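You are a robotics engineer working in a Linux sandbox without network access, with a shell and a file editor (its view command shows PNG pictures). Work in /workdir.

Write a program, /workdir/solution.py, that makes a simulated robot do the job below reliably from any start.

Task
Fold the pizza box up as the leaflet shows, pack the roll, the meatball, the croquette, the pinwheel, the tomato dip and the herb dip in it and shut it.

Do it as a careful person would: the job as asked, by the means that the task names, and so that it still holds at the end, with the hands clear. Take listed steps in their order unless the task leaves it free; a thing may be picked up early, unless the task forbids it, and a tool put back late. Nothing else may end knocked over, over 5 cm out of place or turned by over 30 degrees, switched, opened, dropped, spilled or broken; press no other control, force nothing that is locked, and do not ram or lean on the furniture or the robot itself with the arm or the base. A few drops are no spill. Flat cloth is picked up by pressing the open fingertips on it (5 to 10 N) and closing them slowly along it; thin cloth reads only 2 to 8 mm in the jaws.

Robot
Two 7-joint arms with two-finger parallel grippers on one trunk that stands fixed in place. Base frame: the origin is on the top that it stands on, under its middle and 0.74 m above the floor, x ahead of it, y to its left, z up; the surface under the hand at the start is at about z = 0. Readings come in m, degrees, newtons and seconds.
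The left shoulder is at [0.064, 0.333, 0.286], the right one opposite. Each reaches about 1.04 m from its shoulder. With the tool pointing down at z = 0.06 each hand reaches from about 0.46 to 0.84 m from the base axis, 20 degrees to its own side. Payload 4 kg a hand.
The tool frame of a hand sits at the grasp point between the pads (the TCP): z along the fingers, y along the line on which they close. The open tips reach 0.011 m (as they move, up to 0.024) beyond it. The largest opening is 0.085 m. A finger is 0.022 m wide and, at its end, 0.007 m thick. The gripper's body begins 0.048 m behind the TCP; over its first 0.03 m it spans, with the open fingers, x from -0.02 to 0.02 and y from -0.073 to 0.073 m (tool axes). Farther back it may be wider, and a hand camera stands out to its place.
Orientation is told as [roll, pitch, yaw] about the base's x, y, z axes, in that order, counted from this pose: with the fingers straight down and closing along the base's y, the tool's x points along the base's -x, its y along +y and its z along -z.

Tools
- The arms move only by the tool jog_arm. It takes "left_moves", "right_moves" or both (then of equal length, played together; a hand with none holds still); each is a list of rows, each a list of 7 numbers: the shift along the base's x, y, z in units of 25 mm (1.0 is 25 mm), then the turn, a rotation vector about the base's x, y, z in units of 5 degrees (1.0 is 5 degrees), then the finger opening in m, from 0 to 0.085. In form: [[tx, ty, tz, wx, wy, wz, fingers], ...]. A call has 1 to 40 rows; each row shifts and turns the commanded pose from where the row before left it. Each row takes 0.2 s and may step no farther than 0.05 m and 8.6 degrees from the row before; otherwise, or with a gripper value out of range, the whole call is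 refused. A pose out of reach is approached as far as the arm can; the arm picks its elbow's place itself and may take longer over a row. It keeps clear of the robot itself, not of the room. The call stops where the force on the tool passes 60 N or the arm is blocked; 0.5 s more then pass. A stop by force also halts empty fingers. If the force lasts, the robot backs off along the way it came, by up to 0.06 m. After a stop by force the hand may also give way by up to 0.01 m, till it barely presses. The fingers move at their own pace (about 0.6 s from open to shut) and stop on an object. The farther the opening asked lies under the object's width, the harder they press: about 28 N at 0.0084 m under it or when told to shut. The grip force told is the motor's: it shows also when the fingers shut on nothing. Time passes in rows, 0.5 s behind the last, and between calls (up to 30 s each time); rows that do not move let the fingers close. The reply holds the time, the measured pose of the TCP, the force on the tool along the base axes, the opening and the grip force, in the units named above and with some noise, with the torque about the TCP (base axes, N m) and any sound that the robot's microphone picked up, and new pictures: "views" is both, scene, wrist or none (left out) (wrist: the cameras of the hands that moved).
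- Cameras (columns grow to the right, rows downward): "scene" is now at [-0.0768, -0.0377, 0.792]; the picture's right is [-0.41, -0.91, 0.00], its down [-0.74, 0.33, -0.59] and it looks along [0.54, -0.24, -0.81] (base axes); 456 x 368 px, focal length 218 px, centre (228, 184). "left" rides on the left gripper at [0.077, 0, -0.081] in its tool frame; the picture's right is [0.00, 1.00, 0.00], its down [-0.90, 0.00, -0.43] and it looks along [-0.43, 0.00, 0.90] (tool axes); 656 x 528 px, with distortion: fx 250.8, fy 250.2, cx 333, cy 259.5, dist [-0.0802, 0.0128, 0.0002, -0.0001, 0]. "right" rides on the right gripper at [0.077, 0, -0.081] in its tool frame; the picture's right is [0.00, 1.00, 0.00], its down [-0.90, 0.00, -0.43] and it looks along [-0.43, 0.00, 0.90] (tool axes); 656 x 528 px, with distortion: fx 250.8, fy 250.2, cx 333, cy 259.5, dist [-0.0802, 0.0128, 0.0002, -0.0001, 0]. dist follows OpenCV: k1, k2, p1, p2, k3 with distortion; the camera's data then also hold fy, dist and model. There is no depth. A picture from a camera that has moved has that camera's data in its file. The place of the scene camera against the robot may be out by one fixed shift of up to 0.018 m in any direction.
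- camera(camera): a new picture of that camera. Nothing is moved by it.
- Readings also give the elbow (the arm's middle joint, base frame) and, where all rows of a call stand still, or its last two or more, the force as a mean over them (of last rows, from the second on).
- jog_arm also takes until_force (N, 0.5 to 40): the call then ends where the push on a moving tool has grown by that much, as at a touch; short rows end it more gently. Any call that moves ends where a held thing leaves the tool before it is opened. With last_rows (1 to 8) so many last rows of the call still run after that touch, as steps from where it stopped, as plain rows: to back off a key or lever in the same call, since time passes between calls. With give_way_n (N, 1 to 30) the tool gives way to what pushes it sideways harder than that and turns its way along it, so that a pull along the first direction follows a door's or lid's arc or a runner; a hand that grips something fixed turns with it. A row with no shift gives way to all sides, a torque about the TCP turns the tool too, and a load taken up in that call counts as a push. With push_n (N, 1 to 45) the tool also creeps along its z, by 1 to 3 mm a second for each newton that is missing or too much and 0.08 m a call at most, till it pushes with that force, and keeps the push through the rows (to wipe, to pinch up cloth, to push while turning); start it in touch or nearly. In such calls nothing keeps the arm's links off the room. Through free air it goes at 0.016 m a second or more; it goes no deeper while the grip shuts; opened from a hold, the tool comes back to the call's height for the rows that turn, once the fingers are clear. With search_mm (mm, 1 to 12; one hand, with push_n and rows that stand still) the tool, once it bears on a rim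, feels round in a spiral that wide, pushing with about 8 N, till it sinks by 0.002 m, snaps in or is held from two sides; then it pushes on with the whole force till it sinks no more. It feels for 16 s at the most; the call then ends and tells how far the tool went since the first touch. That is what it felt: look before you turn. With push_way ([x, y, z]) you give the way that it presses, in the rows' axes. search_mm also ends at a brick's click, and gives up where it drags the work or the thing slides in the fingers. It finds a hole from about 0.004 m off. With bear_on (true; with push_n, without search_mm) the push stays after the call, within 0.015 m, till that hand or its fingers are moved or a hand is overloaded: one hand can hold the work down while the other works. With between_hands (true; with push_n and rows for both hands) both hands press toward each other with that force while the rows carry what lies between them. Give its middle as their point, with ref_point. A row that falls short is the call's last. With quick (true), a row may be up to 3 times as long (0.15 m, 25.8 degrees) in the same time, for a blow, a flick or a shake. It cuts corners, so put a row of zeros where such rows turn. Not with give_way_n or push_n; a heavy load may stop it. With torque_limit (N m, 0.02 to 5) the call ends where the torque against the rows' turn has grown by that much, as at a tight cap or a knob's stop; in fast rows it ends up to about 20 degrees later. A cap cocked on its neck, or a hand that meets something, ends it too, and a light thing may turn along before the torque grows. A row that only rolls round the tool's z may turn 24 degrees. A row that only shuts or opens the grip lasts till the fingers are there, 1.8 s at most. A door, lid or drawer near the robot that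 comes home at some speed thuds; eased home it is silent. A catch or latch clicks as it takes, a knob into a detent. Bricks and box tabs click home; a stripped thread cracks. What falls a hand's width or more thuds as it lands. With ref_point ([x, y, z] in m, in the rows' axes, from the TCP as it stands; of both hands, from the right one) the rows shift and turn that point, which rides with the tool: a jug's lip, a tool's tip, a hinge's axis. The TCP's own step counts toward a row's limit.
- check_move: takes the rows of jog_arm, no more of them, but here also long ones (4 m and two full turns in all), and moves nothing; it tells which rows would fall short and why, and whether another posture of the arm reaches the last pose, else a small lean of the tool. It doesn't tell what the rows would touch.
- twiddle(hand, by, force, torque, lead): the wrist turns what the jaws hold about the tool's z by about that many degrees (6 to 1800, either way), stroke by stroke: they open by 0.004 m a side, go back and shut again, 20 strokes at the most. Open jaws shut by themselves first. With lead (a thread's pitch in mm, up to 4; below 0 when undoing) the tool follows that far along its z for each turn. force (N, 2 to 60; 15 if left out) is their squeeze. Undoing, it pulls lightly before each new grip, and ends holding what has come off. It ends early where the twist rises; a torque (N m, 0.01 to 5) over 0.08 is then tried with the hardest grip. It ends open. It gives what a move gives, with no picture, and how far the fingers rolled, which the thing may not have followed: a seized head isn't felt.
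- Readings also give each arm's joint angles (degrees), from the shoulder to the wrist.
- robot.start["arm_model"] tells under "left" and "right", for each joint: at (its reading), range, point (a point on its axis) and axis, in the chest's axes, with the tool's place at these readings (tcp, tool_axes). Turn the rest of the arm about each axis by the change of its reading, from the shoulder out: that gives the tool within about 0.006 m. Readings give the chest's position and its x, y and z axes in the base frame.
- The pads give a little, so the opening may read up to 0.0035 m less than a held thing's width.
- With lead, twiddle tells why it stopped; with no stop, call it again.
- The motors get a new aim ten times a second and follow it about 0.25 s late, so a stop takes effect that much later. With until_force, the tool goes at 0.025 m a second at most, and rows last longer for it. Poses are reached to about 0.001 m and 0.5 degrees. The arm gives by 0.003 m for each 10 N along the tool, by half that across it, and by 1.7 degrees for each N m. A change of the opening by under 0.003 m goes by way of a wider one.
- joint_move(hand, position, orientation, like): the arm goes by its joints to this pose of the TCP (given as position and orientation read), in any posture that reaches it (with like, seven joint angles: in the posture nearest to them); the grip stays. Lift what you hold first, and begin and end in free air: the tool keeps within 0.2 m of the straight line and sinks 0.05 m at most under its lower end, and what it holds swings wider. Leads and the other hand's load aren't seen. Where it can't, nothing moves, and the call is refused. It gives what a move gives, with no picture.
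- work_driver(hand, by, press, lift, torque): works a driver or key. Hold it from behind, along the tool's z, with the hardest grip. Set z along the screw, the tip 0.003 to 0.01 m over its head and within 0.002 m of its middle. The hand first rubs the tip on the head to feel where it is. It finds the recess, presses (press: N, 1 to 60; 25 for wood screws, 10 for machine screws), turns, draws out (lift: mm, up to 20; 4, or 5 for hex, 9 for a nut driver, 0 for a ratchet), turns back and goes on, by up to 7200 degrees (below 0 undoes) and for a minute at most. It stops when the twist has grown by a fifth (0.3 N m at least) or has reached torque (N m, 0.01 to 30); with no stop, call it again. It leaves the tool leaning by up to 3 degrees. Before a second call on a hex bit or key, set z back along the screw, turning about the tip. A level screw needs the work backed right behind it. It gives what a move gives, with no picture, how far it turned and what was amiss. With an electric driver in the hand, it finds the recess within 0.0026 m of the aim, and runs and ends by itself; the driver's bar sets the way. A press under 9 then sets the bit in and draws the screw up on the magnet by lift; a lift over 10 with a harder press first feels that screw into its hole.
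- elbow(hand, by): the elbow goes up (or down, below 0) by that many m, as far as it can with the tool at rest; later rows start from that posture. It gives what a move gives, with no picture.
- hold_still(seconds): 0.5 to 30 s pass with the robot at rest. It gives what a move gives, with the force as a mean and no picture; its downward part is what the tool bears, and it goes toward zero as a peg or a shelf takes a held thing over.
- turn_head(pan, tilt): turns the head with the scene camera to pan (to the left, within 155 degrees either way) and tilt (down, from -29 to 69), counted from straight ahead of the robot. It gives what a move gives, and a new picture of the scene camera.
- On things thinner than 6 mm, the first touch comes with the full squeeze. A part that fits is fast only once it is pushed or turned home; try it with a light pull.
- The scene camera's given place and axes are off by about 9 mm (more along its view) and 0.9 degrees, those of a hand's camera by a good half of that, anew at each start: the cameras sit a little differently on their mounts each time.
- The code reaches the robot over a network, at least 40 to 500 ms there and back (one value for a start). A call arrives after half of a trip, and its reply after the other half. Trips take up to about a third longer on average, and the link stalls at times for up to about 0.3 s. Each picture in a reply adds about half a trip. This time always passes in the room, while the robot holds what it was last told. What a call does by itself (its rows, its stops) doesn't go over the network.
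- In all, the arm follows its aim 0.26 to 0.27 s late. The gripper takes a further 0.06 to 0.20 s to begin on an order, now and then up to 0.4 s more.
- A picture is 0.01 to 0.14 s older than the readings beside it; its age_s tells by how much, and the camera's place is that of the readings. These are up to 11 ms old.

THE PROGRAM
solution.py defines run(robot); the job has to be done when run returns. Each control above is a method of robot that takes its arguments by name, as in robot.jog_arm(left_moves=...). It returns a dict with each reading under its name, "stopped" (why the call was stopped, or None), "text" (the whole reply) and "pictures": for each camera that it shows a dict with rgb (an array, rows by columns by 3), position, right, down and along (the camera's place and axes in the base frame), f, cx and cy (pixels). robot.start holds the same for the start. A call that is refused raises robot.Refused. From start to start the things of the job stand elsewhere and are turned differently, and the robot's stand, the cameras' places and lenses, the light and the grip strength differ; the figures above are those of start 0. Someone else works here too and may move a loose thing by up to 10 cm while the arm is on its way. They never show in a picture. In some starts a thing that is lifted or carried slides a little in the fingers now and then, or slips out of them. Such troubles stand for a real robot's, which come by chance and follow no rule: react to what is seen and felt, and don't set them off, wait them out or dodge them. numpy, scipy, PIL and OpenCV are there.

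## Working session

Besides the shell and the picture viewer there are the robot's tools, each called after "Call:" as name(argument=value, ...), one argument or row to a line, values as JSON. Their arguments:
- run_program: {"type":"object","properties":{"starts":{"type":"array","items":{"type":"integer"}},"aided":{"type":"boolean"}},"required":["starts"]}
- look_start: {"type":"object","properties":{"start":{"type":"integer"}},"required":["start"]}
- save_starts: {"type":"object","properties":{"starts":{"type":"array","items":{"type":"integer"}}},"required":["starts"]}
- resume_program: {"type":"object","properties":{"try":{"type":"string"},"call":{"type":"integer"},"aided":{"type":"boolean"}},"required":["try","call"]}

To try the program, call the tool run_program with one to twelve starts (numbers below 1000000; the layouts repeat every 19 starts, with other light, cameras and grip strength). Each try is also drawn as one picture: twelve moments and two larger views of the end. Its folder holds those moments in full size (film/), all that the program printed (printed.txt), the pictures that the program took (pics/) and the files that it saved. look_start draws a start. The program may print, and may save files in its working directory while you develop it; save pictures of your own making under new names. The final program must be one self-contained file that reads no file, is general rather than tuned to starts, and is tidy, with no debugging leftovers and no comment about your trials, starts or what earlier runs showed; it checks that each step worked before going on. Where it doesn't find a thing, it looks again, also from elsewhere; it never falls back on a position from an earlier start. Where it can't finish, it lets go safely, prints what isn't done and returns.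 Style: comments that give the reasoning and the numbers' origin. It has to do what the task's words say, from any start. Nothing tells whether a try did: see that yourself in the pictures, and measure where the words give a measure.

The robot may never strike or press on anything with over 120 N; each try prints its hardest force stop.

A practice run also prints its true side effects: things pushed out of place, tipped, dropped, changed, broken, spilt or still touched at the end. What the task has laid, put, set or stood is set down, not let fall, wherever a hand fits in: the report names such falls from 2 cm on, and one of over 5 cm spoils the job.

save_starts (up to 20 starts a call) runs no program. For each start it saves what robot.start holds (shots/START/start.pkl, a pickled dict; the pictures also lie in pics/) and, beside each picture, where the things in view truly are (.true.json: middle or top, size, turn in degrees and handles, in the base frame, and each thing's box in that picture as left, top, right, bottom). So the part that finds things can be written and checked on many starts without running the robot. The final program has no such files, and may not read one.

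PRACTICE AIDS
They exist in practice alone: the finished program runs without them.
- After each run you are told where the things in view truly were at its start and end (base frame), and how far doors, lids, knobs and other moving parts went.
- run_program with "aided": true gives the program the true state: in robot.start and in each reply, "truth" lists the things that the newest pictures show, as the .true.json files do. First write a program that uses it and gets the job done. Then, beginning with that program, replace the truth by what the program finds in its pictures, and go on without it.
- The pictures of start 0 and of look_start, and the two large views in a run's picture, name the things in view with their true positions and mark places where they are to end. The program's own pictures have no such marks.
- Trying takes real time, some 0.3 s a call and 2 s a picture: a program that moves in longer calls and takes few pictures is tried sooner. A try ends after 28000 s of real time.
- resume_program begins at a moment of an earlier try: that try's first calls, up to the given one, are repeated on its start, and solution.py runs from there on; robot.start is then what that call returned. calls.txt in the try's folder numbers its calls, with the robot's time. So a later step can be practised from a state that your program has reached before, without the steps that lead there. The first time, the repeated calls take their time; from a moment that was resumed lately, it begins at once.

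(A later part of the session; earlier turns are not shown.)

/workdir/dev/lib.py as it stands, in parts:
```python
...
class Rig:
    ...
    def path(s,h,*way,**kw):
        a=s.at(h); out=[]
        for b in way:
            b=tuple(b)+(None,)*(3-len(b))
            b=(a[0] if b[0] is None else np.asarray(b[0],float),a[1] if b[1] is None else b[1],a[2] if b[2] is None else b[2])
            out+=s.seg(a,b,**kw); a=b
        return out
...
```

```bash
cd /workdir && ./lg 088_310 770 | cut -c1-200 | head -70
```

```text
!#770 1614s lower r[-58.3 32.2 11.7] w34.0 F[-0.3 -0.3 0.4] stopped in row 11 (right hand): the force on the tool changed by as much as was asked; the commanded pose now lies on the row's line, as far
== pack the meatball at call 772
T#778 cro(215,-594)e1.5y2
L#787 (339,-37,177.6) met94/94 err[-1.2 0.1] -0.0 WT=85(95) RW=55(48)
!#790 1669s lower r[57.9 32.5 12.] w27.2 F[-0.4 1.2 1.2] stopped in row 10 (right hand): the force on the tool changed by as much as was asked; the commanded pose now lies on the row's line, as far
== pack the croquette at call 792
T#797 pin(161,-640)e1.3
-#800 1691s pick_up r[151.1 610.9 13.6] w41.8 F[-0.6 0.1 2.6] 
L#806 (338,-37,177.7) met93/94 err[-0.8 0.] 0.1 WT=85(95) IW=94(84)
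!#809 1723s lower r[58.6 -26. 10.5] w41.7 F[-0.1 0.1 1.1] stopped in row 12 (right hand): the force on the tool changed by as much as was asked; the commanded pose now lies on the row's line, as far
== pack the pinwheel at call 811
L#821 (338,-37,177.7) met96/97 err[-0.4 0.6] 0.1 WT=85(95) IW=94(84)
L#830 (338,-37,177.8) met97/98 err[0. -0.1] 0.1 WT=85(95) IW=94(84)
L#840 (339,-36,177.8) met92/93 err[-1.3 -0.] -0.2 WT=85(95) IW=94(84) BW=90(91) L=39(38)
-#842 1800s clamp l[117.6 2.6 99.5] w0.0 F[2.2 -0.8 0.] r[-70.2 10.6 112.7] w85.3 F[-1.7 1.3 1.2] 
-#843 1802s clamp l[116.4 2.6 99.3] w0.0 F[2.8 -0.5 -1.1] r[-68.9 10.4 112.7] w85.3 F[-3.4 0.9 1.2] 
-#844 1804s clamp l[104.5 2.7 98.8] w0.0 F[8.9 -1. 0.] r[-54.9 10. 113.5] w86.6 F[-8.3 1.8 0.6] 
-#845 1805s clamp l[101.9 2.8 98.7] w0.0 F[11.5 -2.6 1.9] r[-54.4 10.5 113.3] w85.8 F[-10.1 2.4 -0.3] 
-#846 1807s clamp l[101.1 2.5 98.6] w0.0 F[11.6 -1.3 1.] r[-53.2 10.3 113.5] w85.8 F[-10.5 2.6 -0.2] 
-#847 1809s clamp l[101.3 -9. 88.5] w0.0 F[11. -1.4 0.2] r[-53.7 1.2 104.7] w86.1 F[-9. 2.8 5.6] 
-#848 1811s clamp l[100.8 -18. 78.7] w0.0 F[10.8 -0.9 0.3] r[-53.9 -5.6 95.4] w86.1 F[-10.4 3.3 7.3] 
-#849 1813s clamp l[100.7 -24.7 69.5] w0.0 F[11.1 -0.6 -0.5] r[-54.4 -10.3 86.6] w86.1 F[-11. 0.4 9.4] 
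-#850 1815s clamp l[101. -28.1 58.7] w0.0 F[9. -1.2 0.] r[-54.5 -13.7 76.3] w86.1 F[-7.7 0.2 10.7] 
-#851 1816s clamp l[101.5 -32.1 50.4] w0.0 F[8.4 -0.7 0.2] r[-54.9 -16.3 68.9] w86.1 F[-6.2 0.7 10.4] 
-#852 1818s clamp l[101.4 -31.9 50.4] w0.0 F[6.8 -0.9 -4.1] r[-55.6 -16.6 67.1] w87.1 F[-5.2 -0.6 7.5] 
!#853 1819s clamp l[105.3 -31.1 52.4] w0.0 F[0.1 0.5 0.8] r[-57.6 -15.5 63.7] w85.3 F[-1.9 0.2 0.1] stopped in row 3 (right hand): the held thing left the tool; the commanded pose is now the measured 
-#854 1821s clamp l[112.2 -32.6 52.4] w0.0 F[-0.1 0.4 0.3] r[-64.2 -15.3 62.5] w85.3 F[2.1 0.7 1.9] 
L#860 (345,-32,-174.2) met98/98/98/99 err[0.9 0.5] -0.2 WT=85(95) IW=94(84) BW=90(89) L=70(71) F=77(98) LW=81(87) RW=61(87)
== tuck in the wings at call 860
L#866 (346,-32,-174.2) met98/98 err[0.2 0.7] -0.1 WT=85(95) IW=94(84) F=82(98) RW=61(87)
-#872 1854s shut_lid r[0.3 -45.2 57.3] w0.0 F[0.5 0.7 4.4] 
-#873 1855s shut_lid r[0.1 -45.5 55.7] w0.0 F[7.2 7.1 25.7] 
FAILED #873 press the lid shut : the lid is blocked
L#877 (346,-33,-174.1) met97/98 err[0.1 1.2] -0.0 WT=85(95) IW=94(84) L=80(83) F=83(98) RW=67(87)
PLAN 0s (346,-33,-174) 1
L#881 (346,-33,-174.1) met99/99
-#887 1880s shut_lid r[0.2 -45.9 56.6] w0.0 F[1. 0.3 3.4] 
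-#888 1881s shut_lid r[0.1 -45.9 55.2] w0.0 F[3.4 6.1 23.8] 
-#889 1883s shut_lid r[0.2 -46.2 54.7] w0.0 F[8.5 9.1 41.5] 
FAILED #889 press the lid shut : the lid is blocked
L#893 (347,-38,-174.1) met98/99
PLAN 0s (347,-38,-174) 1
L#898 (347,-37,-174.1) met95/96
-#904 1914s shut_lid l[0.1 -44.9 56.5] w0.0 F[0.9 0.6 3.] 
-#905 1915s shut_lid l[0. -44.3 55.3] w0.0 F[4. -2.6 23.4] 
-#906 1917s shut_lid l[0. -42.9 54.7] w0.0 F[6.8 -4.9 40.7] 
FAILED #906 press the lid shut : the lid is blocked
L#910 (348,-39,-173.6) met99/99 err[-0.4 0.3] -0.0 WT=85(95) L=86(87) F=75(98) RW=79(87)
PLAN 0s (348,-39,-174) 1
L#914 (348,-39,-173.6) met97/97 err[-0.2 0.2] -0.0 WT=85(95) IW=94(84) F=75(98) RW=79(87)
-#920 1942s shut_lid l[0.1 -45.1 56.1] w0.0 F[0.9 -0.7 3.5] 
-#921 1943s shut_lid l[-0.2 -44.6 55.] w0.0 F[4.1 -4. 24.4] 
FAILED #921 press the lid shut : the lid is blocked
EXC Failed('the lid is blocked') ['work:2265', 'g:2375', 'g:2374', 'do:2275', 'shut_lid:2151']
END 1946s cpu 132 mem 364
```

```bash
cd /workdir && ./lg 088_310 655 | cut -c1-200 | head -36; ls runs/088_start310/pics | tail -60 | tr '\n' ' '; cat mont.py
```

```text
T#657 tom(380,99)e1.0
T#659 tom(380,99)e1.0
L#667 (338,-37,177.7) met96/96 err[-0.6 0.2] 0.1 WT=85(95) IW=94(84)
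!#670 1331s lower l[-0.3 29.8 16.4] w48.5 F[-0.2 -0.7 -0.4] stopped in row 10 (left hand): the force on the tool changed by as much as was asked; the commanded pose now lies on the row's line, as far 
== pack the tomato dip at call 672
T#675 her(381,251)e1.0
!#679 1354s carry l[-38. -119.3 74.2] w0.0 F[-0.1 -0.4 -0.3] stopped in row 34 (left hand): the held thing left the tool; the commanded pose is now the measured one
FAILED #679 pack the herb dip : a move was stopped: stopped in row 34 (left hand): the held thing left the tool; the commanded pose is now the measured one
L#683 (338,-37,177.8) met96/97 err[-0.3 0.1] 0.2 WT=85(95) IW=94(84) RBE=93
T#685 her(396,87)e18.3 tilt80 z0.022
PLAN 0s (338,-37,178) 7
T#688 her(396,87)e18.3 tilt80 z0.022
FAILED spot herb dip
T#720 rol(166,-535)e1.9 mea(110,-580)e1.2 cro(216,-596)e0.6y-7 pin(161,-642)e2.5 her(393,103)e3.1 tilt80 z0.022
T#723 her(393,103)e3.1 tilt80 z0.022
FAILED spot herb dip
L#731 (338,-36,177.7) met90/90 err[-0.2 -0.2] 0.1 WT=85(95) IW=94(84) LBE=92(91)
!#734 1509s lower l[-0.3 -25.1 17.2] w52.5 F[0.1 -0.3 -0.2] stopped in row 9 (left hand): the force on the tool changed by as much as was asked; the commanded pose now lies on the row's line, as far a
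== pack the herb dip at call 736
T#740 rol(164,-533)e1.1
L#749 (339,-37,177.7) met96/96 err[-1.4 0.2] 0.2 WT=85(95) IW=94(84)
!#752 1559s lower r[-56.8 -26.3 15.4] w40.3 F[-0. 0.4 1.6] stopped in row 9 (right hand): the force on the tool changed by as much as was asked; the commanded pose now lies on the row's line, as far 
== pack the roll at call 754
T#758 mea(110,-579)e0.3
L#767 (338,-37,177.7) met97/98 err[-0.7 0.1] 0.2 WT=85(95) IW=94(84)
!#770 1614s lower r[-58.3 32.2 11.7] w34.0 F[-0.3 -0.3 0.4] stopped in row 11 (right hand): the force on the tool changed by as much as was asked; the commanded pose now lies on the row's line, as far
== pack the meatball at call 772
T#778 cro(215,-594)e1.5y2
L#787 (339,-37,177.6) met94/94 err[-1.2 0.1] -0.0 WT=85(95) RW=55(48)
!#790 1669s lower r[57.9 32.5 12.] w27.2 F[-0.4 1.2 1.2] stopped in row 10 (right hand): the force on the tool changed by as much as was asked; the commanded pose now lies on the row's line, as far
== pack the croquette at call 792
T#797 pin(161,-640)e1.3
-#800 1691s pick_up r[151.1 610.9 13.6] w41.8 F[-0.6 0.1 2.6] 
L#806 (338,-37,177.7) met93/94 err[-0.8 0.] 0.1 WT=85(95) IW=94(84)
!#809 1723s lower r[58.6 -26. 10.5] w41.7 F[-0.1 0.1 1.1] stopped in row 12 (right hand): the force on the tool changed by as much as was asked; the commanded pose now lies on the row's line, as far
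== pack the pinwheel at call 811
859_left.json 859_left.png 860_right.json 860_right.png 861_scene.json 861_scene.png 869_left.json 869_left.png 870_right.json 870_right.png 871_scene.json 871_scene.png 889_left.json 889_left.png 890_right.json 890_right.png 891_scene.json 891_scene.png 895_left.json 895_left.png 896_right.json 896_right.png 897_scene.json 897_scene.png 906_left.json 906_left.png 907_right.json 907_right.png 908_scene.json 908_scene.png 910_left.json 910_left.png 911_right.json 911_right.png 912_scene.json 912_scene.png 922_left.json 922_left.png 923_right.json 923_right.png 924_scene.json 924_scene.png 927_left.json 927_left.png 928_right.json 928_right.png 929_scene.json 929_scene.png 939_left.json 939_left.png 940_right.json 940_right.png 941_scene.json 941_scene.png 943_left.json 943_left.png 944_right.json 944_right.png 945_scene.json 945_scene.png import sys, glob, os, json
import numpy as np, cv2
run = sys.argv[1]
tiles = []
for d in sorted(glob.glob(f"runs/{run}_start*")):
    pics = sorted((p for p in glob.glob(d + "/pics/*.png") if "scene" not in p), key=lambda p: int(os.path.basename(p).split("_")[0]))
    chosen = None
    for p in pics[-24:-2]:
        if json.load(open(p[:-4] + ".json"))["position"][2] < 0.19: continue
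        hsv = cv2.cvtColor(cv2.imread(p)[120:320, 230:430], cv2.COLOR_BGR2HSV)
        g = ((hsv[..., 0] > 30) & (hsv[..., 0] < 80) & (hsv[..., 1] > 90) & (hsv[..., 2] > 30)).sum()
        r = (((hsv[..., 0] < 7) | (hsv[..., 0] > 172)) & (hsv[..., 1] > 170) & (hsv[..., 2] > 40)).sum()
        if g > 300 and r > 250: chosen = p
    a = cv2.imread(chosen)[90:350, 170:490] if chosen else np.zeros((260, 320, 3), np.uint8)
    a = cv2.resize(a, None, fx=1.4, fy=1.4)
    cv2.putText(a, d[-3:] + " " + os.path.basename(chosen or ""), (10, 25), 0, .8, (0, 255, 255), 2)
    tiles.append(a)
while len(tiles) % 4: tiles.append(np.zeros_like(tiles[0]))
cv2.imwrite(f"m_{run}.png", np.vstack([np.hstack(tiles[i:i + 4]) for i in range(0, len(tiles), 4)]))
```

```bash
cd /workdir && ls runs/088_start310/pics | grep png | sort -n | awk -F_ '$1>810 && $1<865' | tr '\n' ' '; python - <<'EOF'
import cv2, numpy as np, glob, os
d='/workdir/runs/088_start310/pics/'
ps=sorted([p for p in glob.glob(d+'*.png') if 'scene' not in p and 815<int(os.path.basename(p).split('_')[0])<856], key=lambda p:int(os.path.basename(p).split('_')[0]))
t=[]
for p in ps[:6]:
    a=cv2.imread(p); cv2.putText(a,os.path.basename(p),(10,25),0,.8,(0,255,255),2); t.append(a)
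while len(t)%3: t.append(np.zeros_like(t[0]))
cv2.imwrite('/workdir/v1.png',np.vstack([np.hstack(t[i:i+3]) for i in range(0,len(t),3)]))
EOF
```

```text
816_left.png 817_right.png 818_scene.png 828_right.png 835_left.png 836_right.png 837_scene.png 850_left.png 851_right.png 852_scene.png 859_left.png 860_right.png 861_scene.png 
```

View /workdir/v1.png

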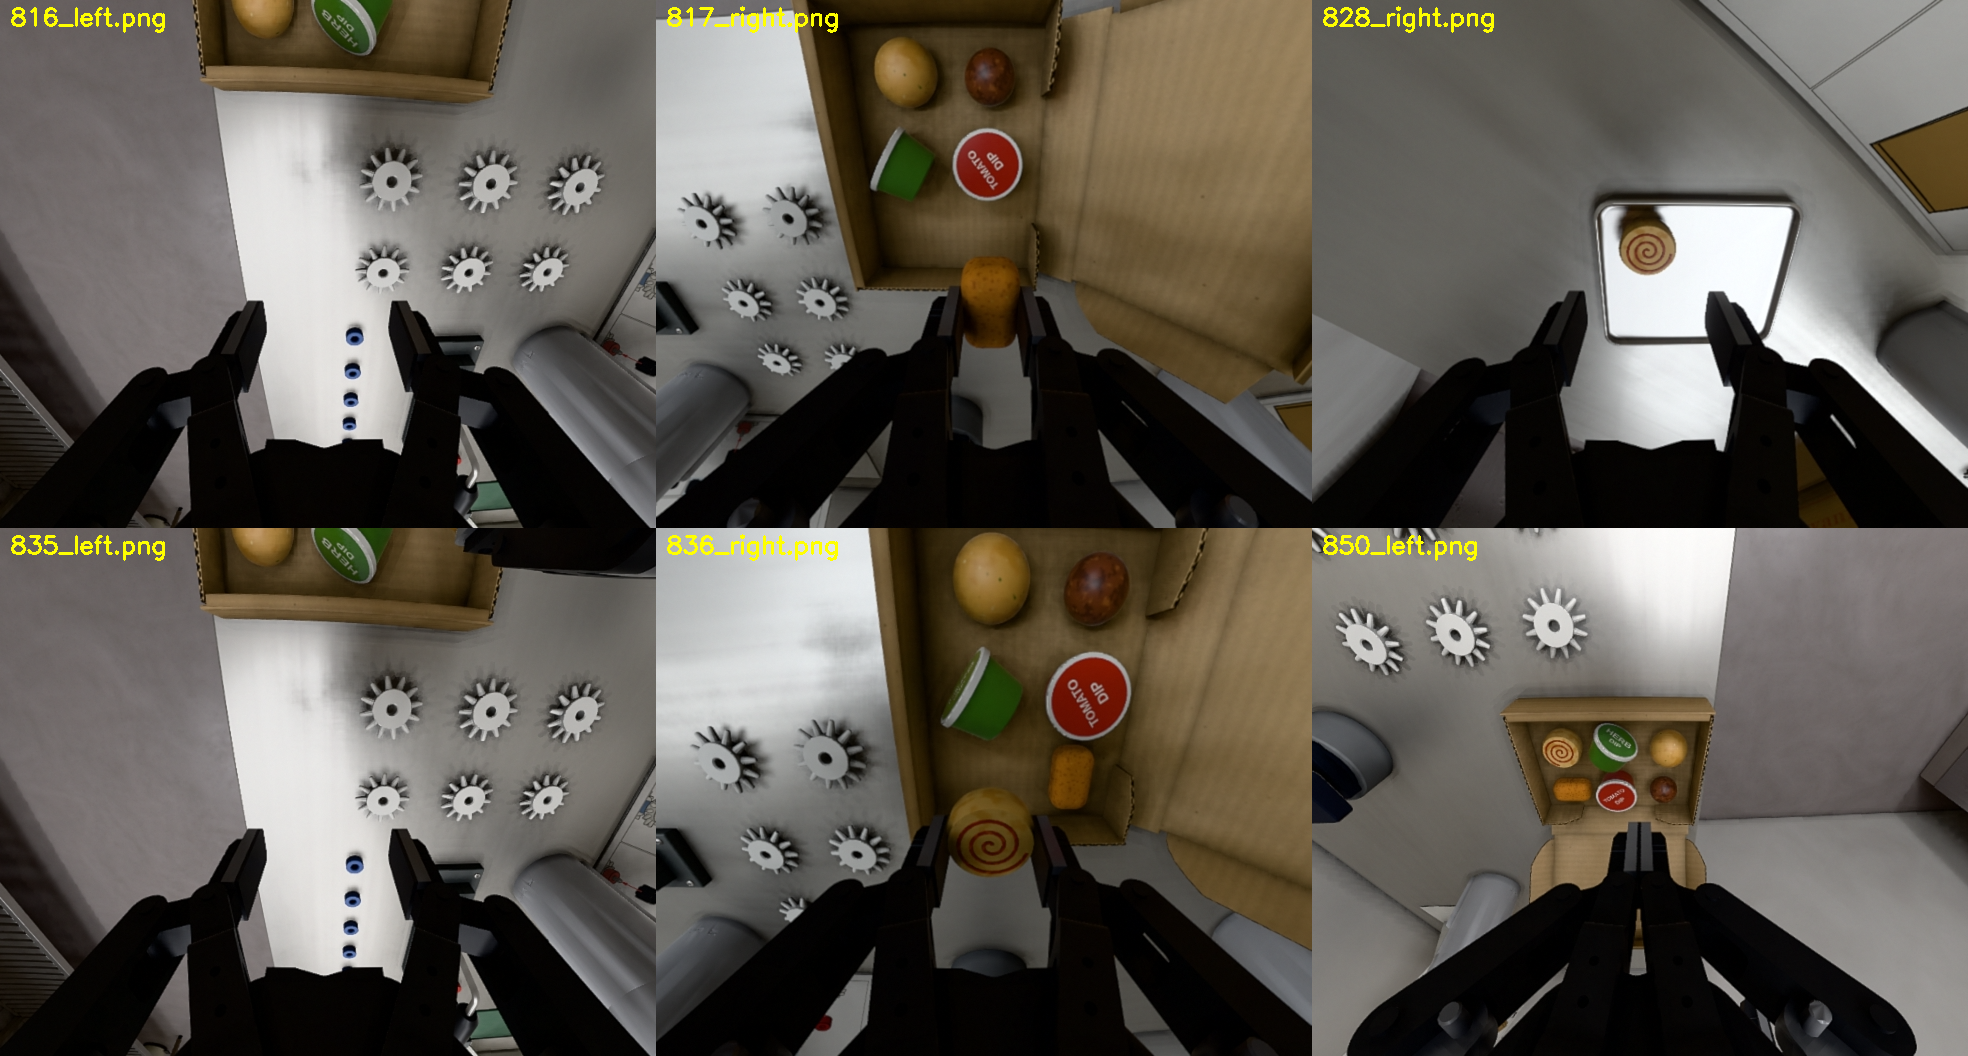

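```bash
cd /workdir && ./lg 088_312 670 | cut -c1-220 | head -30; echo; ./lg 088_308 560 | cut -c1-220 | head -60
```

```text
L#677 (248,43,7.9) met94/92 err[0.3 -0.1] 0.1 WT=85(95) IW=94(84)
!#680 1537s lower r[0.7 30.1 15.5] w48.8 F[0.6 1. 0.4] stopped in row 12 (right hand): the force on the tool changed by as much as was asked; the commanded pose now lies on the row's line, as far
== pack the tomato dip at call 682
T#686 her(280,629)e0.7
-#689 1555s pick_up l[113.9 577.5 13.2] w48.7 F[0.7 -0.8 3.] 
!#690 1566s carry l[68.8 211. 186.3] w0.0 F[0. 0.3 0.] heard: thud stopped in row 40 (left hand): the held thing left the tool; the commanded pose is now the measured one
FAILED #690 pack the herb dip : a move was stopped: stopped in row 40 (left hand): the held thing left the tool; the commanded pose is now the measured one
L#693 (248,42,7.8) met95/95 err[-0.3 -0.1] -0.2 WT=85(95) BW=39(40) F=91(98) LW=52(47)
T#695 her(287,261)e269.5
FAILED spot herb dip
T#725 rol(233,-247)e1.2 mea(232,-175)e0.5 cro(153,-248)e1.1y-1 pin(152,-176)e0.2 her(153,496)e1.9
PLAN 0s (248,42,8) 7
FAILED #725 pack the herb dip : the arms cannot do this where the box stands
L#728 (247,43,7.8) met95/95 err[-0.8 0.8] -0.2 F=91(98)
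PLAN 0s (247,43,8) 7
FAILED #728 pack the herb dip : the arms cannot do this where the box stands
L#731 (247,43,7.8) met95/95 err[-0.7 1.1] -0.2 F=91(98)
PLAN 0s (247,43,8) 7
FAILED #731 pack the herb dip : the arms cannot do this where the box stands
EXC Failed('the arms cannot do this where the box stands') ['work:2265', 'g:2375', 'g:2374', 'do:2275', 'pack:2096', 'take_up:1899']
END 1694s cpu 149 mem 363

-#560 1137s prise l[1.6 293.9 17.5] w0.1 F[-1.2 15.1 3.1] H29 
-#561 1138s prise l[1.8 290.9 21.9] w0.1 F[-0.7 13.2 4.3] H29 
-#562 1140s prise l[1.8 287.9 24.6] w0.1 F[-0.1 12.3 8.6] H29 
-#563 1142s prise l[1.6 284.7 27.] w0.1 F[-1.5 11.1 8.5] H28 
L#567 (342,225,8.5) met97/97/97/97 err[0.2 0.] 0.0 F=31(27)
-#568 1148s push_up l[0. 283.4 18.2] w0.1 F[-2. 4.4 -1.5] H29 
L#573 (343,225,8.5) met97/96/96/96 err[0.4 0.] 0.0 F=35(30)
== start the crease of the flap at call 573
L#581 (342,224,8.4) met92/95 err[-0. -0.9] -0.2
L#589 (442,198,32.8) met96/98 err[0. -1.3] -0.1
== moved at call 589
L#596 (442,199,32.8) met93/95 err[0.4 -0.6] -0.0
L#604 (441,199,32.6) met91/92 err[-0. -0.1] -0.2 RW=28(29)
-#606 1217s prise H42 r[-135.2 183.9 -0.2] w0.0 F[-12.3 -3.1 6.5] 
-#607 1218s prise H42 r[-135.2 184. -0.2] w0.0 F[-13.3 -1.6 6.7] 
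-#608 1220s prise H42 r[-135.1 184. -0.1] w0.0 F[-13.6 1.4 2.3] 
-#609 1221s prise H42 r[-135.1 184. 1.7] w0.0 F[-12.9 1.1 -0.5] 
-#610 1223s prise H41 r[-133.8 183.9 3.3] w0.0 F[-16.6 1.1 0.4] 
-#611 1224s prise H42 r[-133.6 183.8 5.6] w0.0 F[-16.1 0.3 -1.1] 
-#612 1226s prise H42 r[-133. 183.8 8.2] w0.0 F[-16.7 1.2 -2.3] 
-#613 1227s prise H42 r[-130.7 183.8 13.8] w0.0 F[-15.8 -1.5 0.3] 
-#614 1229s prise H42 r[-127.3 183.7 19.6] w0.0 F[-15.9 -0.6 4.5] 
-#615 1230s prise H42 r[-123. 184. 24.2] w0.0 F[-12.5 0.5 6.1] 
L#619 (442,200,33.0) met90/91/91/91 err[-0.6 0.3] 0.0 LW=21(22)
-#620 1237s push_up H42 r[-119.8 182.8 18.7] w0.0 F[-8.4 -1.7 2.6] 
L#625 (442,200,32.9) met89/89/89/89 err[-0. 0.4] -0.1 LW=26(26)
== start the crease of the left wing at call 625
-#626 1244s rise l[0.8 195.7 7.1] w0.2 F[0.8 1.9 4.6] 
L#633 (443,199,32.9) met88/90 err[-0. -0.5] 0.1
L#645 (444,199,33.1) met94/94 err[0.1 -1.2] 0.1
-#647 1286s raise_back l[1. 267.8 17.7] w2.8 F[1. -2.8 -0.1] H28 
-#648 1294s raise_back l[-0.3 150.6 188.3] w2.8 F[-0.1 -1.5 -7.2] H30 
-#649 1303s raise_back l[-0.2 198.8 142.9] w2.8 F[1.9 -0.9 0.2] H29 
-#650 1308s raise_back l[1.8 196.1 156.3] w2.8 F[-1.3 -4.3 -5.4] H28 
L#655 (443,202,33.1) met87/91/91/91 err[1.5 -1.2] 0.0 BW=30 L=1 F=44(46)
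== raise the back wall at call 655
L#661 (443,202,33.2) met90/92 err[1. -1.4] -0.0
L#674 (443,202,33.2) met93/94 err[0.5 -1.9] 0.2
!#677 1358s fold_flap l[1.1 34.6 147.5] w50.6 F[-1.2 1.1 5.2] H2 stopped in row 18 (right hand): the force on the tool passed its limit at 60 N (the readings are from after the stop); the commanded pose is
FAILED #677 fold the flap : a move was stopped: stopped in row 18 (right hand): the force on the tool passed its limit at 60 N (the readings are from after the stop); the commanded pose is now the measured one
-#679 1361s rise r[-35. -29.9 8.2] w0.0 F[-2. -0.7 2.2] 
L#683 (489,131,32.6) met23/28/46/93 err[0.1 -1.9] 0.2 BW=53(52) L=10(11) F=56(57)
PLAN 18s (489,131,33) 0 | (349,251,177) 2 | (449,171,51) 8
L#693 (298,-93,-23.2) met0/40/29/10/37 err[-6. 8.5] -0.1 BW=56(26)
FAILED #693 moved : the box is not where it was
L#696 (297,-94,-22.8) met65/36/73/73 err[-6.8 7.8] 0.3 BW=56(26) L=-27(8) F=72(62) LBE=97(91)
PLAN 7s (297,-94,-23) 0 | (437,186,31) 10
T#703 tom(308,-270)e0.7
!#705 1448s lower l[78.3 -159.3 37.9] w65.2 F[-0.1 -0.6 0.4] stopped in row 4 (left hand): the force on the tool changed by as much as was asked; the commanded pose now lies on the row's line, as far a
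FAILED #705 cleared : the fingers came down on something
L#709 (301,-94,-24.0) met64/50/69/71 err[-3.4 7.5] -1.2 L=-19 RW=70
PLAN 8s (301,-94,-24) 1 | (441,166,54) 9
T#710 tom(308,-270)e0.7
!#712 1478s lower l[77.6 -158.9 29.5] w65.2 F[0.1 0.4 0.4] stopped in row 7 (left hand): the force on the tool changed by as much as was asked; the commanded pose now lies on the row's line, as far a
FAILED #712 cleared : the fingers came down on something
EXC Failed('the fingers came down on something') ['work:2261', 'g:2375', 'g:2374', 'clear_way:2180', 'pick_up:1800']
END 1480s cpu 173 mem 363
```

View /workdir/runs/088_start308/film.png

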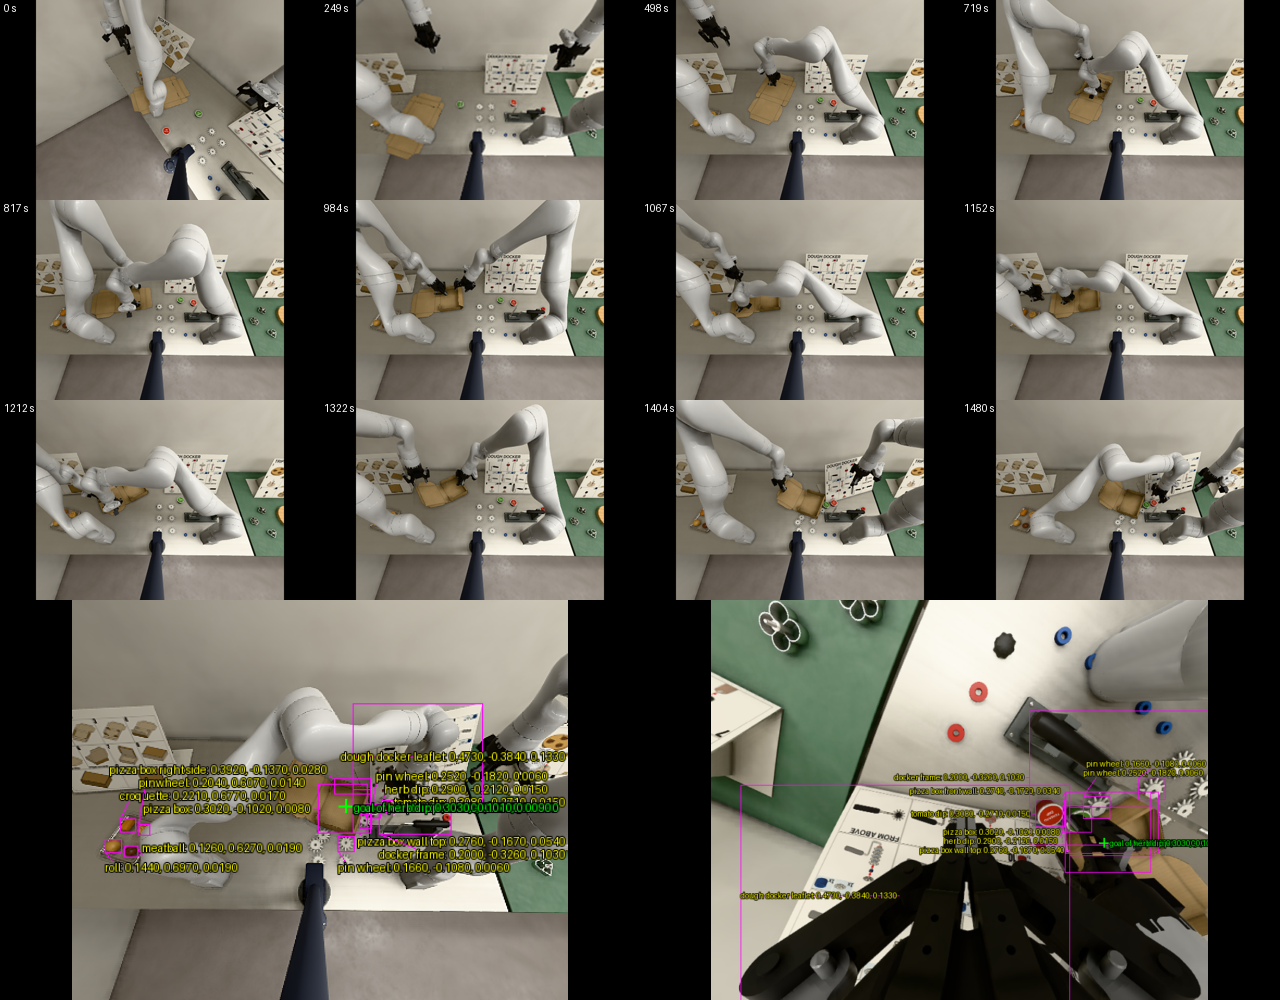

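```bash
cd /workdir && sed -n '662,694p' runs/088_start308/calls.txt | cut -c1-260; grep -n "^.#6[5-9][0-9]" runs/088_start308/printed.txt | cut -c1-260 | head -40; grep -n "def fold_flap" -B1 -A14 src/j_job.py; grep -n "def begin" -A22 src/j_job.py; sed -n 176,199p src/g_steps.py
```

```text
662 1324.1 s jog_arm
663 1326.0 s jog_arm
664 1327.7 s jog_arm
665 1329.4 s jog_arm
666 1330.9 s jog_arm
667 1332.4 s jog_arm
668 1333.8 s jog_arm
669 1335.2 s joint_move
670 1340.4 s joint_move
671 1341.7 s joint_move
672 1341.8 s camera
673 1342.1 s camera
674 1342.4 s camera
675 1344.8 s jog_arm
676 1353.6 s jog_arm
677 1357.8 s jog_arm
678 1359.8 s jog_arm
679 1360.7 s jog_arm
680 1362.8 s jog_arm
681 1362.9 s camera
682 1363.2 s camera
683 1363.5 s camera
684 1389.1 s joint_move
685 1392.2 s joint_move
686 1394.3 s joint_move
687 1395.6 s jog_arm
688 1397.8 s joint_move
689 1401.7 s joint_move
690 1403.2 s joint_move
691 1403.3 s camera
692 1403.6 s camera
693 1403.9 s camera
694 1405.2 s camera
187-
188:    def fold_flap(self, step):
189-        arms = self.arms
190-        hand, route, _ = self.begin(step, 30)
191-        tip_over, squeeze = map(self.placed, route.legs)
192-        arms.move(hand, tip_over[1])
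193-        arms.trace(hand, tip_over[2:] + squeeze, pace=6, rest=5)
194-        layers = arms.measured(hand).w / CARD
195-        arms.grip(hand, 75)
196-        arms.move(hand, shifted(arms.told[hand], -60 * arms.told[hand].R[:, 2]))
197-        self.finish(step, hand)
198-        if not 1.4 < layers < 3.2:
199-            raise Failed("the jaws did not fold the flap flat")
200-
201-    def fold_wings(self, step):
202-        hand, route, (other,) = self.take_up(step)
37:    def begin(self, step, force=42):
38-        """Have one hand hold the box down and the other hover where it starts to work."""
39-        hand, route, helps = self.take_up(step)
40-        other, spot = OTHER[hand], helps[0][0]
41-        if not self.bears_at(other, self.box.pose(*spot)):
42-            self.rise(hand)
43-            self.bear_on(other, spot, force)
44-        self.approach(hand, self.box.pose(*route.legs[0][0]))
45-        if self.holder != other:
46-            # The holding hand had to let this one pass.
47-            self.holder = hand
48-            self.bear_on(other, spot, force)
49-        self.look()
50-        return hand, route, helps
51-
52-    def finish(self, step, hand, doubt=4, **least):
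53-        """Lift the hand and see that the creases rest at these angles at least."""
54-        self.rise(hand)
55-        folds = self.look(step.folds, doubt)
56-        for name, angle in least.items():
57-            if folds[name] < angle:
58-                raise Failed("the %s rests at only %.0f degrees" % (name, folds[name]))
59-
        return frame.pose(vec((183 + pull) * cosd(slope) + out * cosd(bearing) + back, 0,
                              1.5 + (183 + pull) * sind(slope) + out * sind(bearing)), down(camera, 90 - bearing), w)

    # The back wall is swung to 90, and on the way back the grip bends the flap to 100 against the lid.
    take = [(0, 0, 55, 36, 8, 45), (0, 0, 55, 36, 6), (0, 0, 55, 36, 0, 20)]
    swing = [(0, 0, 55), (3, 6, 55), (10, 8, 55), (20, 8, 60), (30, 8, 68), (40, 6, 76), (55, 4, 88), (72, 3, 100),
             (90, 3, 114), (75, 2, 120), (60, 2, 126), (45, 2, 130), (32, 2, 132), (45, 2, 115), (47, 2, 100)]
    routes = [Route(*([grip(camera, *point) for point in leg] for leg in (take, swing))) for camera in (90, 270)]
    back_wall = Step("raise the back wall", "raise_back", routes, helps, {"back wall": 39, "lid": 1, "flap": 51})

    def jaw(camera, slope, short, w):
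        """The outer pad behind the lid, `short` of its far end."""
        wall = min(slope, 90)
        return hook(frame, camera, 40 * cosd(wall) + (143 - short) * cosd(slope) + 1.5 * sind(slope),
                    1.5 + 40 * sind(wall) + (143 - short) * sind(slope) - 1.5 * cosd(slope), 35, w)

    # One pad tips the lid forward till the flap lies against the other, and the jaws then fold it flat.
    tip_over = [(30, 6, 85), (45, 8, 85), (60, 12, 85), (75, 20, 85), (92, 30, 85), (105, 38, 85), (120, 45, 85)]
    squeeze = [(120, 63.5, 85), (115, 61, 76), (105, 48.5, 56), (88, 38, 34), (70, 28, 18), (57, 26, 2)]
    routes = [Route([hook(frame, camera, 180, 140, 35, 85), hook(frame, camera, 178, 90, 35, 85)]
                    + [jaw(camera, *point) for point in tip_over], [jaw(camera, *point) for point in squeeze])
              for camera in (90, 270)]
    return [[back_wall], [Step("fold the flap", "fold_flap", routes, helps, {"back wall": 43, "lid": 10, "flap": 96})]]
```

```bash
cd /workdir && sed -n 222,400p src/i_worker.py
```

```text
                    if gaps(hand_balls(stack(self.placed([grip, raised(grip, HOVER)]))), avoid).min() > gap]

        free = clear(wall_grips(self.box), self.box.balls(), 5)
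        return clear(free, self.thing_balls(packed=True), -10) or free

    def move_box(self, goal):
        """Slide the box over the table to the place (x, y, yaw)."""
        arms, self.hover = self.arms, HOVER
        for _ in range(10):
            here = vec(*self.box.origin[:2], self.box.yaw)
            goal = goal if wall_grips(self.box) else np.r_[goal[:2], here[2]]
            if Ways.apart(here, goal) < 7:
                return
            way = Ways(self.room, self.box, self.thing_balls()).to(goal)
            for hand in HANDS:
                self.rise(hand)
            if not wall_grips(self.box):
                self.drag(way[:9])
                continue
            hand, grip, count = self.follow(self.free_wall_grips(), way)
            boxes = [self.box.at(place[:2], place[2]) for place in way[:count]]
            poses = [box.pose(grip.tip, grip.R) for box in boxes]
            card = [box.balls()[::3] for box in boxes[::-6]]
            self.make_way(OTHER[hand], np.vstack([swept(hand, poses[::-6]), *card]))
            self.approach(hand, self.box.pose(*grip))
            self.look()
            arms.move(hand, self.box.pose(*grip))
            if arms.grip(hand, 0) < 1.5:
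                raise Failed("the fingers missed the wall")
            arms.trace(hand, poses[1:], pace=14)
            arms.grip(hand, 26)
            self.box = boxes[-1]
            self.rise(hand)
            self.look(doubt=8)
        raise Failed("the box does not follow")

    def drag(self, way):
        """Drag the flat blank under the fingertips, which slip so that it follows 0.7 of their stroke."""
        stroke = (way[-1] - way[0]) * vec(1, 1, 0) / .7
        grips = [hold(u, v, CARD, lean, toward, camera) for u, v in ((0, 0), (0, 30), (0, -30), (45, 0), (-45, 0))
                 for lean, camera in ((0, 0), (20, 0), (20, 180)) for toward in range(0, 360, 45)]
        hand, grip, count = self.follow(grips, np.linspace(way[0], way[0] + stroke, 9))
        stroke *= (count - 1) / 8
        self.make_way(OTHER[hand], swept(hand, [shifted(self.box.pose(*grip), stroke * t) for t in (0, 1)]))
        self.bear_on(hand, grip, 16)
        self.arms.trace(hand, [shifted(self.arms.told[hand], stroke)], pace=8)
        self.box = self.box.at(self.box.origin + .7 * stroke, self.box.yaw)
        self.rise(hand)
        self.look(doubt=15)

    def grasp(self, name, hand, grip, place=None, box=None):
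        """The best pose for that grip on a thing and its margin, with thing and box as they are or at other places."""
        place, kind = place or self.things[name], KINDS[name]
        poses = [with_opening(place.child((0, 0), yaw).pose(*grip), kind.width + 16)
                 for yaw in range(0, 360, 15 if kind.width == kind.length else 180)]
        avoid = np.vstack([self.thing_balls(name, packed=True), (box or self.box).balls(8)])
        # The map is too coarse for the last 30 down to the tray.
        margins = np.min([self.arms.ease(hand, raised(stack(poses), z), avoid) for z in (45, 90)]
                         + [gaps(hand_balls(stack(poses)), avoid) + 15], 0)
        roll = postures(hand, poses)[0][:, 6]
        best = np.argmax(np.minimum(margins, 15) - np.abs(roll) / 100 - np.abs(roll - self.arms.joints(hand)[6]) / 50)
        return poses[best], margins[best]

    def usable_grips(self, name, place=None, box=None):
        """For each hand the grips with which it can take a thing: the upright one if possible."""
        def usable(hand, some):
            return [grip for grip in some if self.grasp(name, hand, grip, place, box)[1] > 5]

        return {hand: usable(hand, grips(name)[:1]) or usable(hand, grips(name)[1:]) for hand in HANDS}

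    def lower(self, hand, pose, force, pace):
        """Go down toward the pose till something is touched; returns whether it was."""
        start = self.arms.told[hand]
        count = min(int(norm(pose.tip - start.tip) / pace) + 1, 40)
        path = [blend(start, pose, (k + 1) / count) for k in range(count)]
        stopped = self.arms.send({hand: path}, until_force=force)
        if stopped and "out of reach" in stopped:
            raise Blocked(stopped)
        return bool(stopped)

    def check_held(self, hand, name):
        if not KINDS[name].width - 12 < self.arms.measured(hand).w < KINDS[name].length + 5:
            raise Failed("the %s is not between the fingers" % name)

    def pick_up(self, name, hand, grip):
        for _ in range(4):
            self.approach(hand, self.grasp(name, hand, grip)[0])
            if not self.spot(name, hand):
                self.seek(name, self.things[name].origin)
                self.approach(hand, self.grasp(name, hand, grip)[0])
                self.spot(name, hand)
            pose, margin = self.grasp(name, hand, grip)
            if margin < 0:
                raise Failed("the %s is out of this hand's reach" % name)
            here = self.arms.told[hand]
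            if norm((pose.tip - here.tip)[:2]) < 10 and norm(turn_between(here.R, pose.R)) < 70:
                break
        else:
            raise Failed("the %s does not stay in one place" % name)
        self.arms.move(hand, raised(pose, 45))
        if self.lower(hand, pose, 5, 4):
            raise Failed("the fingers came down on something")
        self.arms.grip(hand, 0)
        self.check_held(hand, name)
        self.arms.load = hand, name, self.arms.told[hand]

    def low_way(self, hand, name, start, goal, box, avoid=()):
        """Poses that take a thing to over the goal, and their margin. They stay low, where a slip does little harm."""
        arms, shares, random = self.arms, np.linspace(0, 1, 45), np.random.default_rng(0)
        rim, heights = turn(Z, np.arange(0, 360, 45)) @ vec(20, 0, 30), self.room.heights.astype(float)
        tops = np.vstack([box.points()] + [ball[:3] + rim for ball in self.thing_balls(name, packed=True)])
        cells = np.clip(np.round(COARSE.index(tops)), 0, np.array(COARSE.shape) - 1).astype(int)
        np.maximum.at(heights, tuple(cells.T), tops[:, 2])
        # The thing hangs 12.5 under the fingertips, and up to 30 once it has slid in them.
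        # Even so it has to pass over whatever lies within 55.
        heights = ndimage.maximum_filter(heights, footprint=disc(5)) + 35
        avoid = np.vstack([box.balls(), *avoid])

        # The way of a move by the joints turns the wrist the right way round. It is bent by three waves.
        way = arms.way(hand, [raised(pose, HOVER) for pose in (start, start, goal)])
        gone = np.r_[0, np.cumsum(norm(np.diff(way.tip, axis=0)) + 1e-3)]
        x, y, yaws = (np.interp(shares * gone[-1], gone, values) for values in
                      (*way.tip.T[:2], np.unwrap(azimuth(way.R[:, :, 1].T), period=360)))
        R, waves = turn(Z, yaws - yaws[-1]) @ goal.R, sind(np.outer(shares, (180, 360, 540)))

        def rated(bends):
            tips = np.c_[x, y, 0 * x] + waves @ bends
            needed = np.maximum(look_up(heights, np.round(COARSE.index(tips))), tips[:, 2])
            tips[:, 2] = (ndimage.maximum_filter(needed, 3) - norm((tips[:, None] - tips)[..., :2])).max(1)
            poses = Pose(tips, R, np.full(len(tips), KINDS[name].width))
            eases, steps = arms.ease(hand, poses, avoid), norm(np.diff(tips, axis=0)) + 1e-3
            # At the table's edge it would fall to the floor, 740 below.
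            falls = tips[:, 2] + np.interp(self.room.inside(self.room.table, tips), (0, 30), (740, 0))
            cost = 30 * np.maximum(8 - eases, 0).sum() + np.average(falls[1:], weights=steps) + steps.sum() / 40
            return cost, bends, poses, eases.min()

        tried = [rated(np.zeros((3, 3)))]
        for spread in np.geomspace(200, 10, 600):
            tried.sort(key=lambda entry: entry[0])
            parent = tried[random.integers(min(len(tried), spread / 10))][1]
            tried.append(rated(parent + random.normal(0, spread, (3, 3)) / ((1,), (2,), (3,))))
        return min(tried, key=lambda entry: entry[0])[2:]

    def carry(self, goal):
        """Take the load to over the goal."""
        arms, (hand, name, _) = self.arms, self.arms.load
        goal = with_opening(goal, KINDS[name].width)
        way, margin = self.low_way(hand, name, arms.measured(hand), goal, self.box)
        if arms.ease(hand, way, arms.balls(OTHER[hand])).min() < min(margin, 10):
            self.make_way(OTHER[hand], swept(hand, way))
            way, margin = self.low_way(hand, name, arms.measured(hand), goal, self.box, [arms.balls(OTHER[hand])])
        if margin > 0:
            arms.trace(hand, [with_opening(Pose(*fields), 0) for fields in zip(*way)], pace=16, rest=0)
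        else:
            self.approach(hand, with_opening(goal, 0))
        self.check_held(hand, name)

    def set_down(self, pose):
        """Lower the load at the pose until it stands, and let go."""
        arms, (hand, name, _) = self.arms, self.arms.load
        pose = with_opening(pose, 0)
        arms.move(hand, raised(pose, arms.told[hand].tip[2]))
        if self.lower(hand, shifted(pose, 9 * Z), 6, 5) and arms.told[hand].tip[2] > pose.tip[2] + 18:
            raise Failed("something is in the way of the " + name)
        self.lower(hand, shifted(pose, -7 * Z), 2.5, 1.2)
        self.check_held(hand, name)
        arms.load = None
        self.things[name] = Frame((*pose.tip[:2], KINDS[name].foot), azimuth(pose.R[:, 0]))
        arms.grip(hand, arms.measured(hand).w + 11)
        self.rise(hand)
```

```bash
cd /workdir && ./lg 088_308 0 | grep -E "PLAN|moved|FAILED|cleared" | cut -c1-200; ls runs/088_start308/ | head; grep -n "67[5-9]\|68[0-9]\|69[0-3]" runs/088_start308/*.txt | grep -v calls.txt | cut -c1-250 | tail -30; cat lg | head -50
```

```text
PLAN 26s (221,418,75) 0 | (441,178,75) 5 | (341,218,9) 7 | (441,198,33) 12
FAILED spot herb dip
== cleared at call 92
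== moved at call 182
== moved at call 334
== moved at call 589
FAILED #677 fold the flap : a move was stopped: stopped in row 18 (right hand): the force on the tool passed its limit at 60 N (the readings are from after the stop); the commanded pose is now the mea
PLAN 18s (489,131,33) 0 | (349,251,177) 2 | (449,171,51) 8
FAILED #693 moved : the box is not where it was
PLAN 7s (297,-94,-23) 0 | (437,186,31) 10
FAILED #705 cleared : the fingers came down on something
PLAN 8s (301,-94,-24) 1 | (441,166,54) 9
FAILED #712 cleared : the fingers came down on something
calls.txt
film
film.png
hist.pkl
log.txt
pics
printed.txt
solution.py
views.pkl
runs/088_start308/log.txt:19:T#32 rol(145,697)e1.5 mea(127,627)e0.6 cro(222,677)e1.0y-2 pin(205,607)e1.2 her(288,133)e0.5 tom(26,166)e1.8
runs/088_start308/log.txt:20:T#32 rol(145,697)e1.4 mea(127,627)e0.8 cro(222,677)e1.0y-2 pin(205,608)e1.4 her(288,133)e0.5 tom(26,166)e1.8
runs/088_start308/log.txt:58:T#79 rol(145,697)e1.4 mea(127,627)e0.8 cro(222,677)e0.9y-2 pin(205,608)e1.4 her(288,132)e0.6 tom(309,-270)e0.6
runs/088_start308/log.txt:230:.#290 675s fold_ear H39 r[-69.7  97.5   8.6] w0.1 F[ 1.1 -0.7  0.1] 
runs/088_start308/log.txt:231:.#291 678s rise H39 r[-70.5  98.4  76. ] w0.1 F[-0.5  0.  -0.3] 
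runs/088_start308/log.txt:234:.#295 681s rise l[38.3 19.8  7.9] w0.0 F[-0.6 -1.3  0.3] 
runs/088_start308/log.txt:235:.#296 683s rise l[38.6 19.2 75.9] w0.0 F[ 0.6 -0.4  0.1] 
runs/088_start308/log.txt:236:.#297 686s retreat l[219.  230.4 130.2] JM[-30   9   1 130  -1  41 -59]
runs/088_start308/log.txt:237:.#298 687s approach r[-39.9  19.6  75. ] JM[60 48 -2 74 16 57 91]
runs/088_start308/log.txt:239:.#302 691s bear_on r[-40.6  20.3   9.9] w0.1 F[ 0.1 -0.2  0. ] 
runs/088_start308/log.txt:240:.#303 693s press r[-39.3  20.1   4.4] w0.1 F[-5.1  1.7 14.9] 
runs/088_start308/log.txt:546:.#675 1345s fold_flap l[ -0.2 217.8 115.3] w85.2 F[-0.4  0.4 -0.4] H29 
runs/088_start308/log.txt:547:.#676 1354s fold_flap l[ -0.1  18.7 170. ] w85.2 F[-0.3  1.2 -0.2] H28 
runs/088_start308/log.txt:548:!#677 1358s fold_flap l[  1.1  34.6 147.5] w50.6 F[-1.2  1.1  5.2] H2  stopped in row 18 (right hand): the force on the tool passed its limit at 60 N (the readings are from after the stop); the commanded pose is
runs/088_start308/log.txt:549:FAILED #677 fold the flap : a move was stopped: stopped in row 18 (right hand): the force on the tool passed its limit at 60 N (the readings are from after the stop); the commanded pose is now the measured one
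runs/088_start308/log.txt:550:.#678 1360s let_go l[  0.6  37.2 151.7] w71.1 F[0.1 1.5 0.3] H2 
runs/088_start308/log.txt:551:-#679 1361s rise r[-35.  -29.9   8.2] w0.0 F[-2.  -0.7  2.2] 
runs/088_start308/log.txt:552:.#680 1363s rise r[-34.7 -28.8  75.4] w0.0 F[-0.9  0.2  0.3] 
runs/088_start308/log.txt:553:L#683 (489,131,32.6) met23/28/46/93 err[ 0.1 -1.9] 0.2 BW=53(52) L=10(11) F=56(57)
runs/088_start308/log.txt:555:.#684 1389s retreat r[-46.9  52.5 165.5] JM[ 40  34   1  92 -39  44 -95]
runs/088_start308/log.txt:556:.#685 1392s retreat r[-419.9 -245.6  336.4] JM[   7  -14    0  109    0   86 -128]
runs/088_start308/log.txt:557:.#686 1394s retreat r[-383.  -302.5  220. ] JM[   4   -1    4  120    0   61 -120]
runs/088_start308/log.txt:558:.#687 1396s approach l[  0.9 120.8 150.2] w27.2 F[-0.1  0.2 -0.4] 
runs/088_start308/log.txt:559:.#688 1398s approach l[ 10.8 192.5 239.5] JM[-34   2  -7 125 -40  57  18]
runs/088_start308/log.txt:560:.#689 1402s approach l[-115.6   69.6  149.3] JM[ 32  17  -3 114   1  49  22]
runs/088_start308/log.txt:561:.#690 1403s approach l[-96.4  45.1  75. ] JM[ 31  28  -3 114   2  38  23]
runs/088_start308/log.txt:562:L#693 (298,-93,-23.2) met0/40/29/10/37 err[-6.   8.5] -0.1 BW=56(26)
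runs/088_start308/log.txt:563:FAILED #693 moved : the box is not where it was
#!/bin/bash
# lg RUN [from [to]] : log without quiet lines; lg -s RUNS.. : summary
cd /workdir
if [ "$1" = -s ]; then shift; for r in "$@"; do for d in runs/${r}_*; do echo "## $(basename $d): $(grep -c '^== ' $d/log.txt) marks; $(grep '^== ' $d/log.txt | tail -1)"; grep -E '^(FAILED|EXC|DONE|END)|REFUSED' $d/log.txt | cut -c1-200; done; done; exit; fi
awk -v a=${2:-0} -v b=${3:-99999} -v all=$4 '{if(match($0,/#[0-9]+/))n=substr($0,RSTART+1,RLENGTH-1)+0; if(n>=a&&n<=b&&(all!=""||substr($0,1,1)!="."))print}' runs/${1/_/_start}/log.txt | sed 's/  */ /g; s/\[ /[/g; s/ \]/]/g' | cut -c1-230
```

```bash
cd /workdir && ls runs/088_start308/pics | grep png | sort -n | tail -32 | tr '\n' ' '; cat > mp.py <<'EOF'
import cv2, numpy as np, glob, os, sys
d='/workdir/runs/%s/pics/'%sys.argv[1].replace('_','_start')
ps=[glob.glob(d+'%03d_*.png'%int(n))[0] for n in sys.argv[2:]]
t=[]
for p in ps:
    a=cv2.resize(cv2.imread(p),(656,528)); cv2.putText(a,os.path.basename(p),(10,25),0,.8,(0,255,255),2); t.append(a)
n=3 if len(t)!=4 else 2
while len(t)%n: t.append(np.zeros_like(t[0]))
cv2.imwrite('/workdir/v1.png',np.vstack([np.hstack(t[i:i+n]) for i in range(0,len(t),n)]))
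EOF
```

```text
652_left.png 653_right.png 654_scene.png 660_left.png 661_right.png 662_scene.png 672_left.png 673_right.png 674_scene.png 682_left.png 683_right.png 684_scene.png 688_left.png 689_right.png 690_scene.png 701_left.png 702_right.png 703_scene.png 710_left.png 711_right.png 712_scene.png 720_left.png 721_right.png 722_scene.png 723_left.png 724_right.png 725_scene.png 732_left.png 736_left.png 737_right.png 738_scene.png 739_left.png 
```

```bash
cd /workdir && python mp.py 088_308 701 702 703 710 711 712
```

```text
(no output)
```

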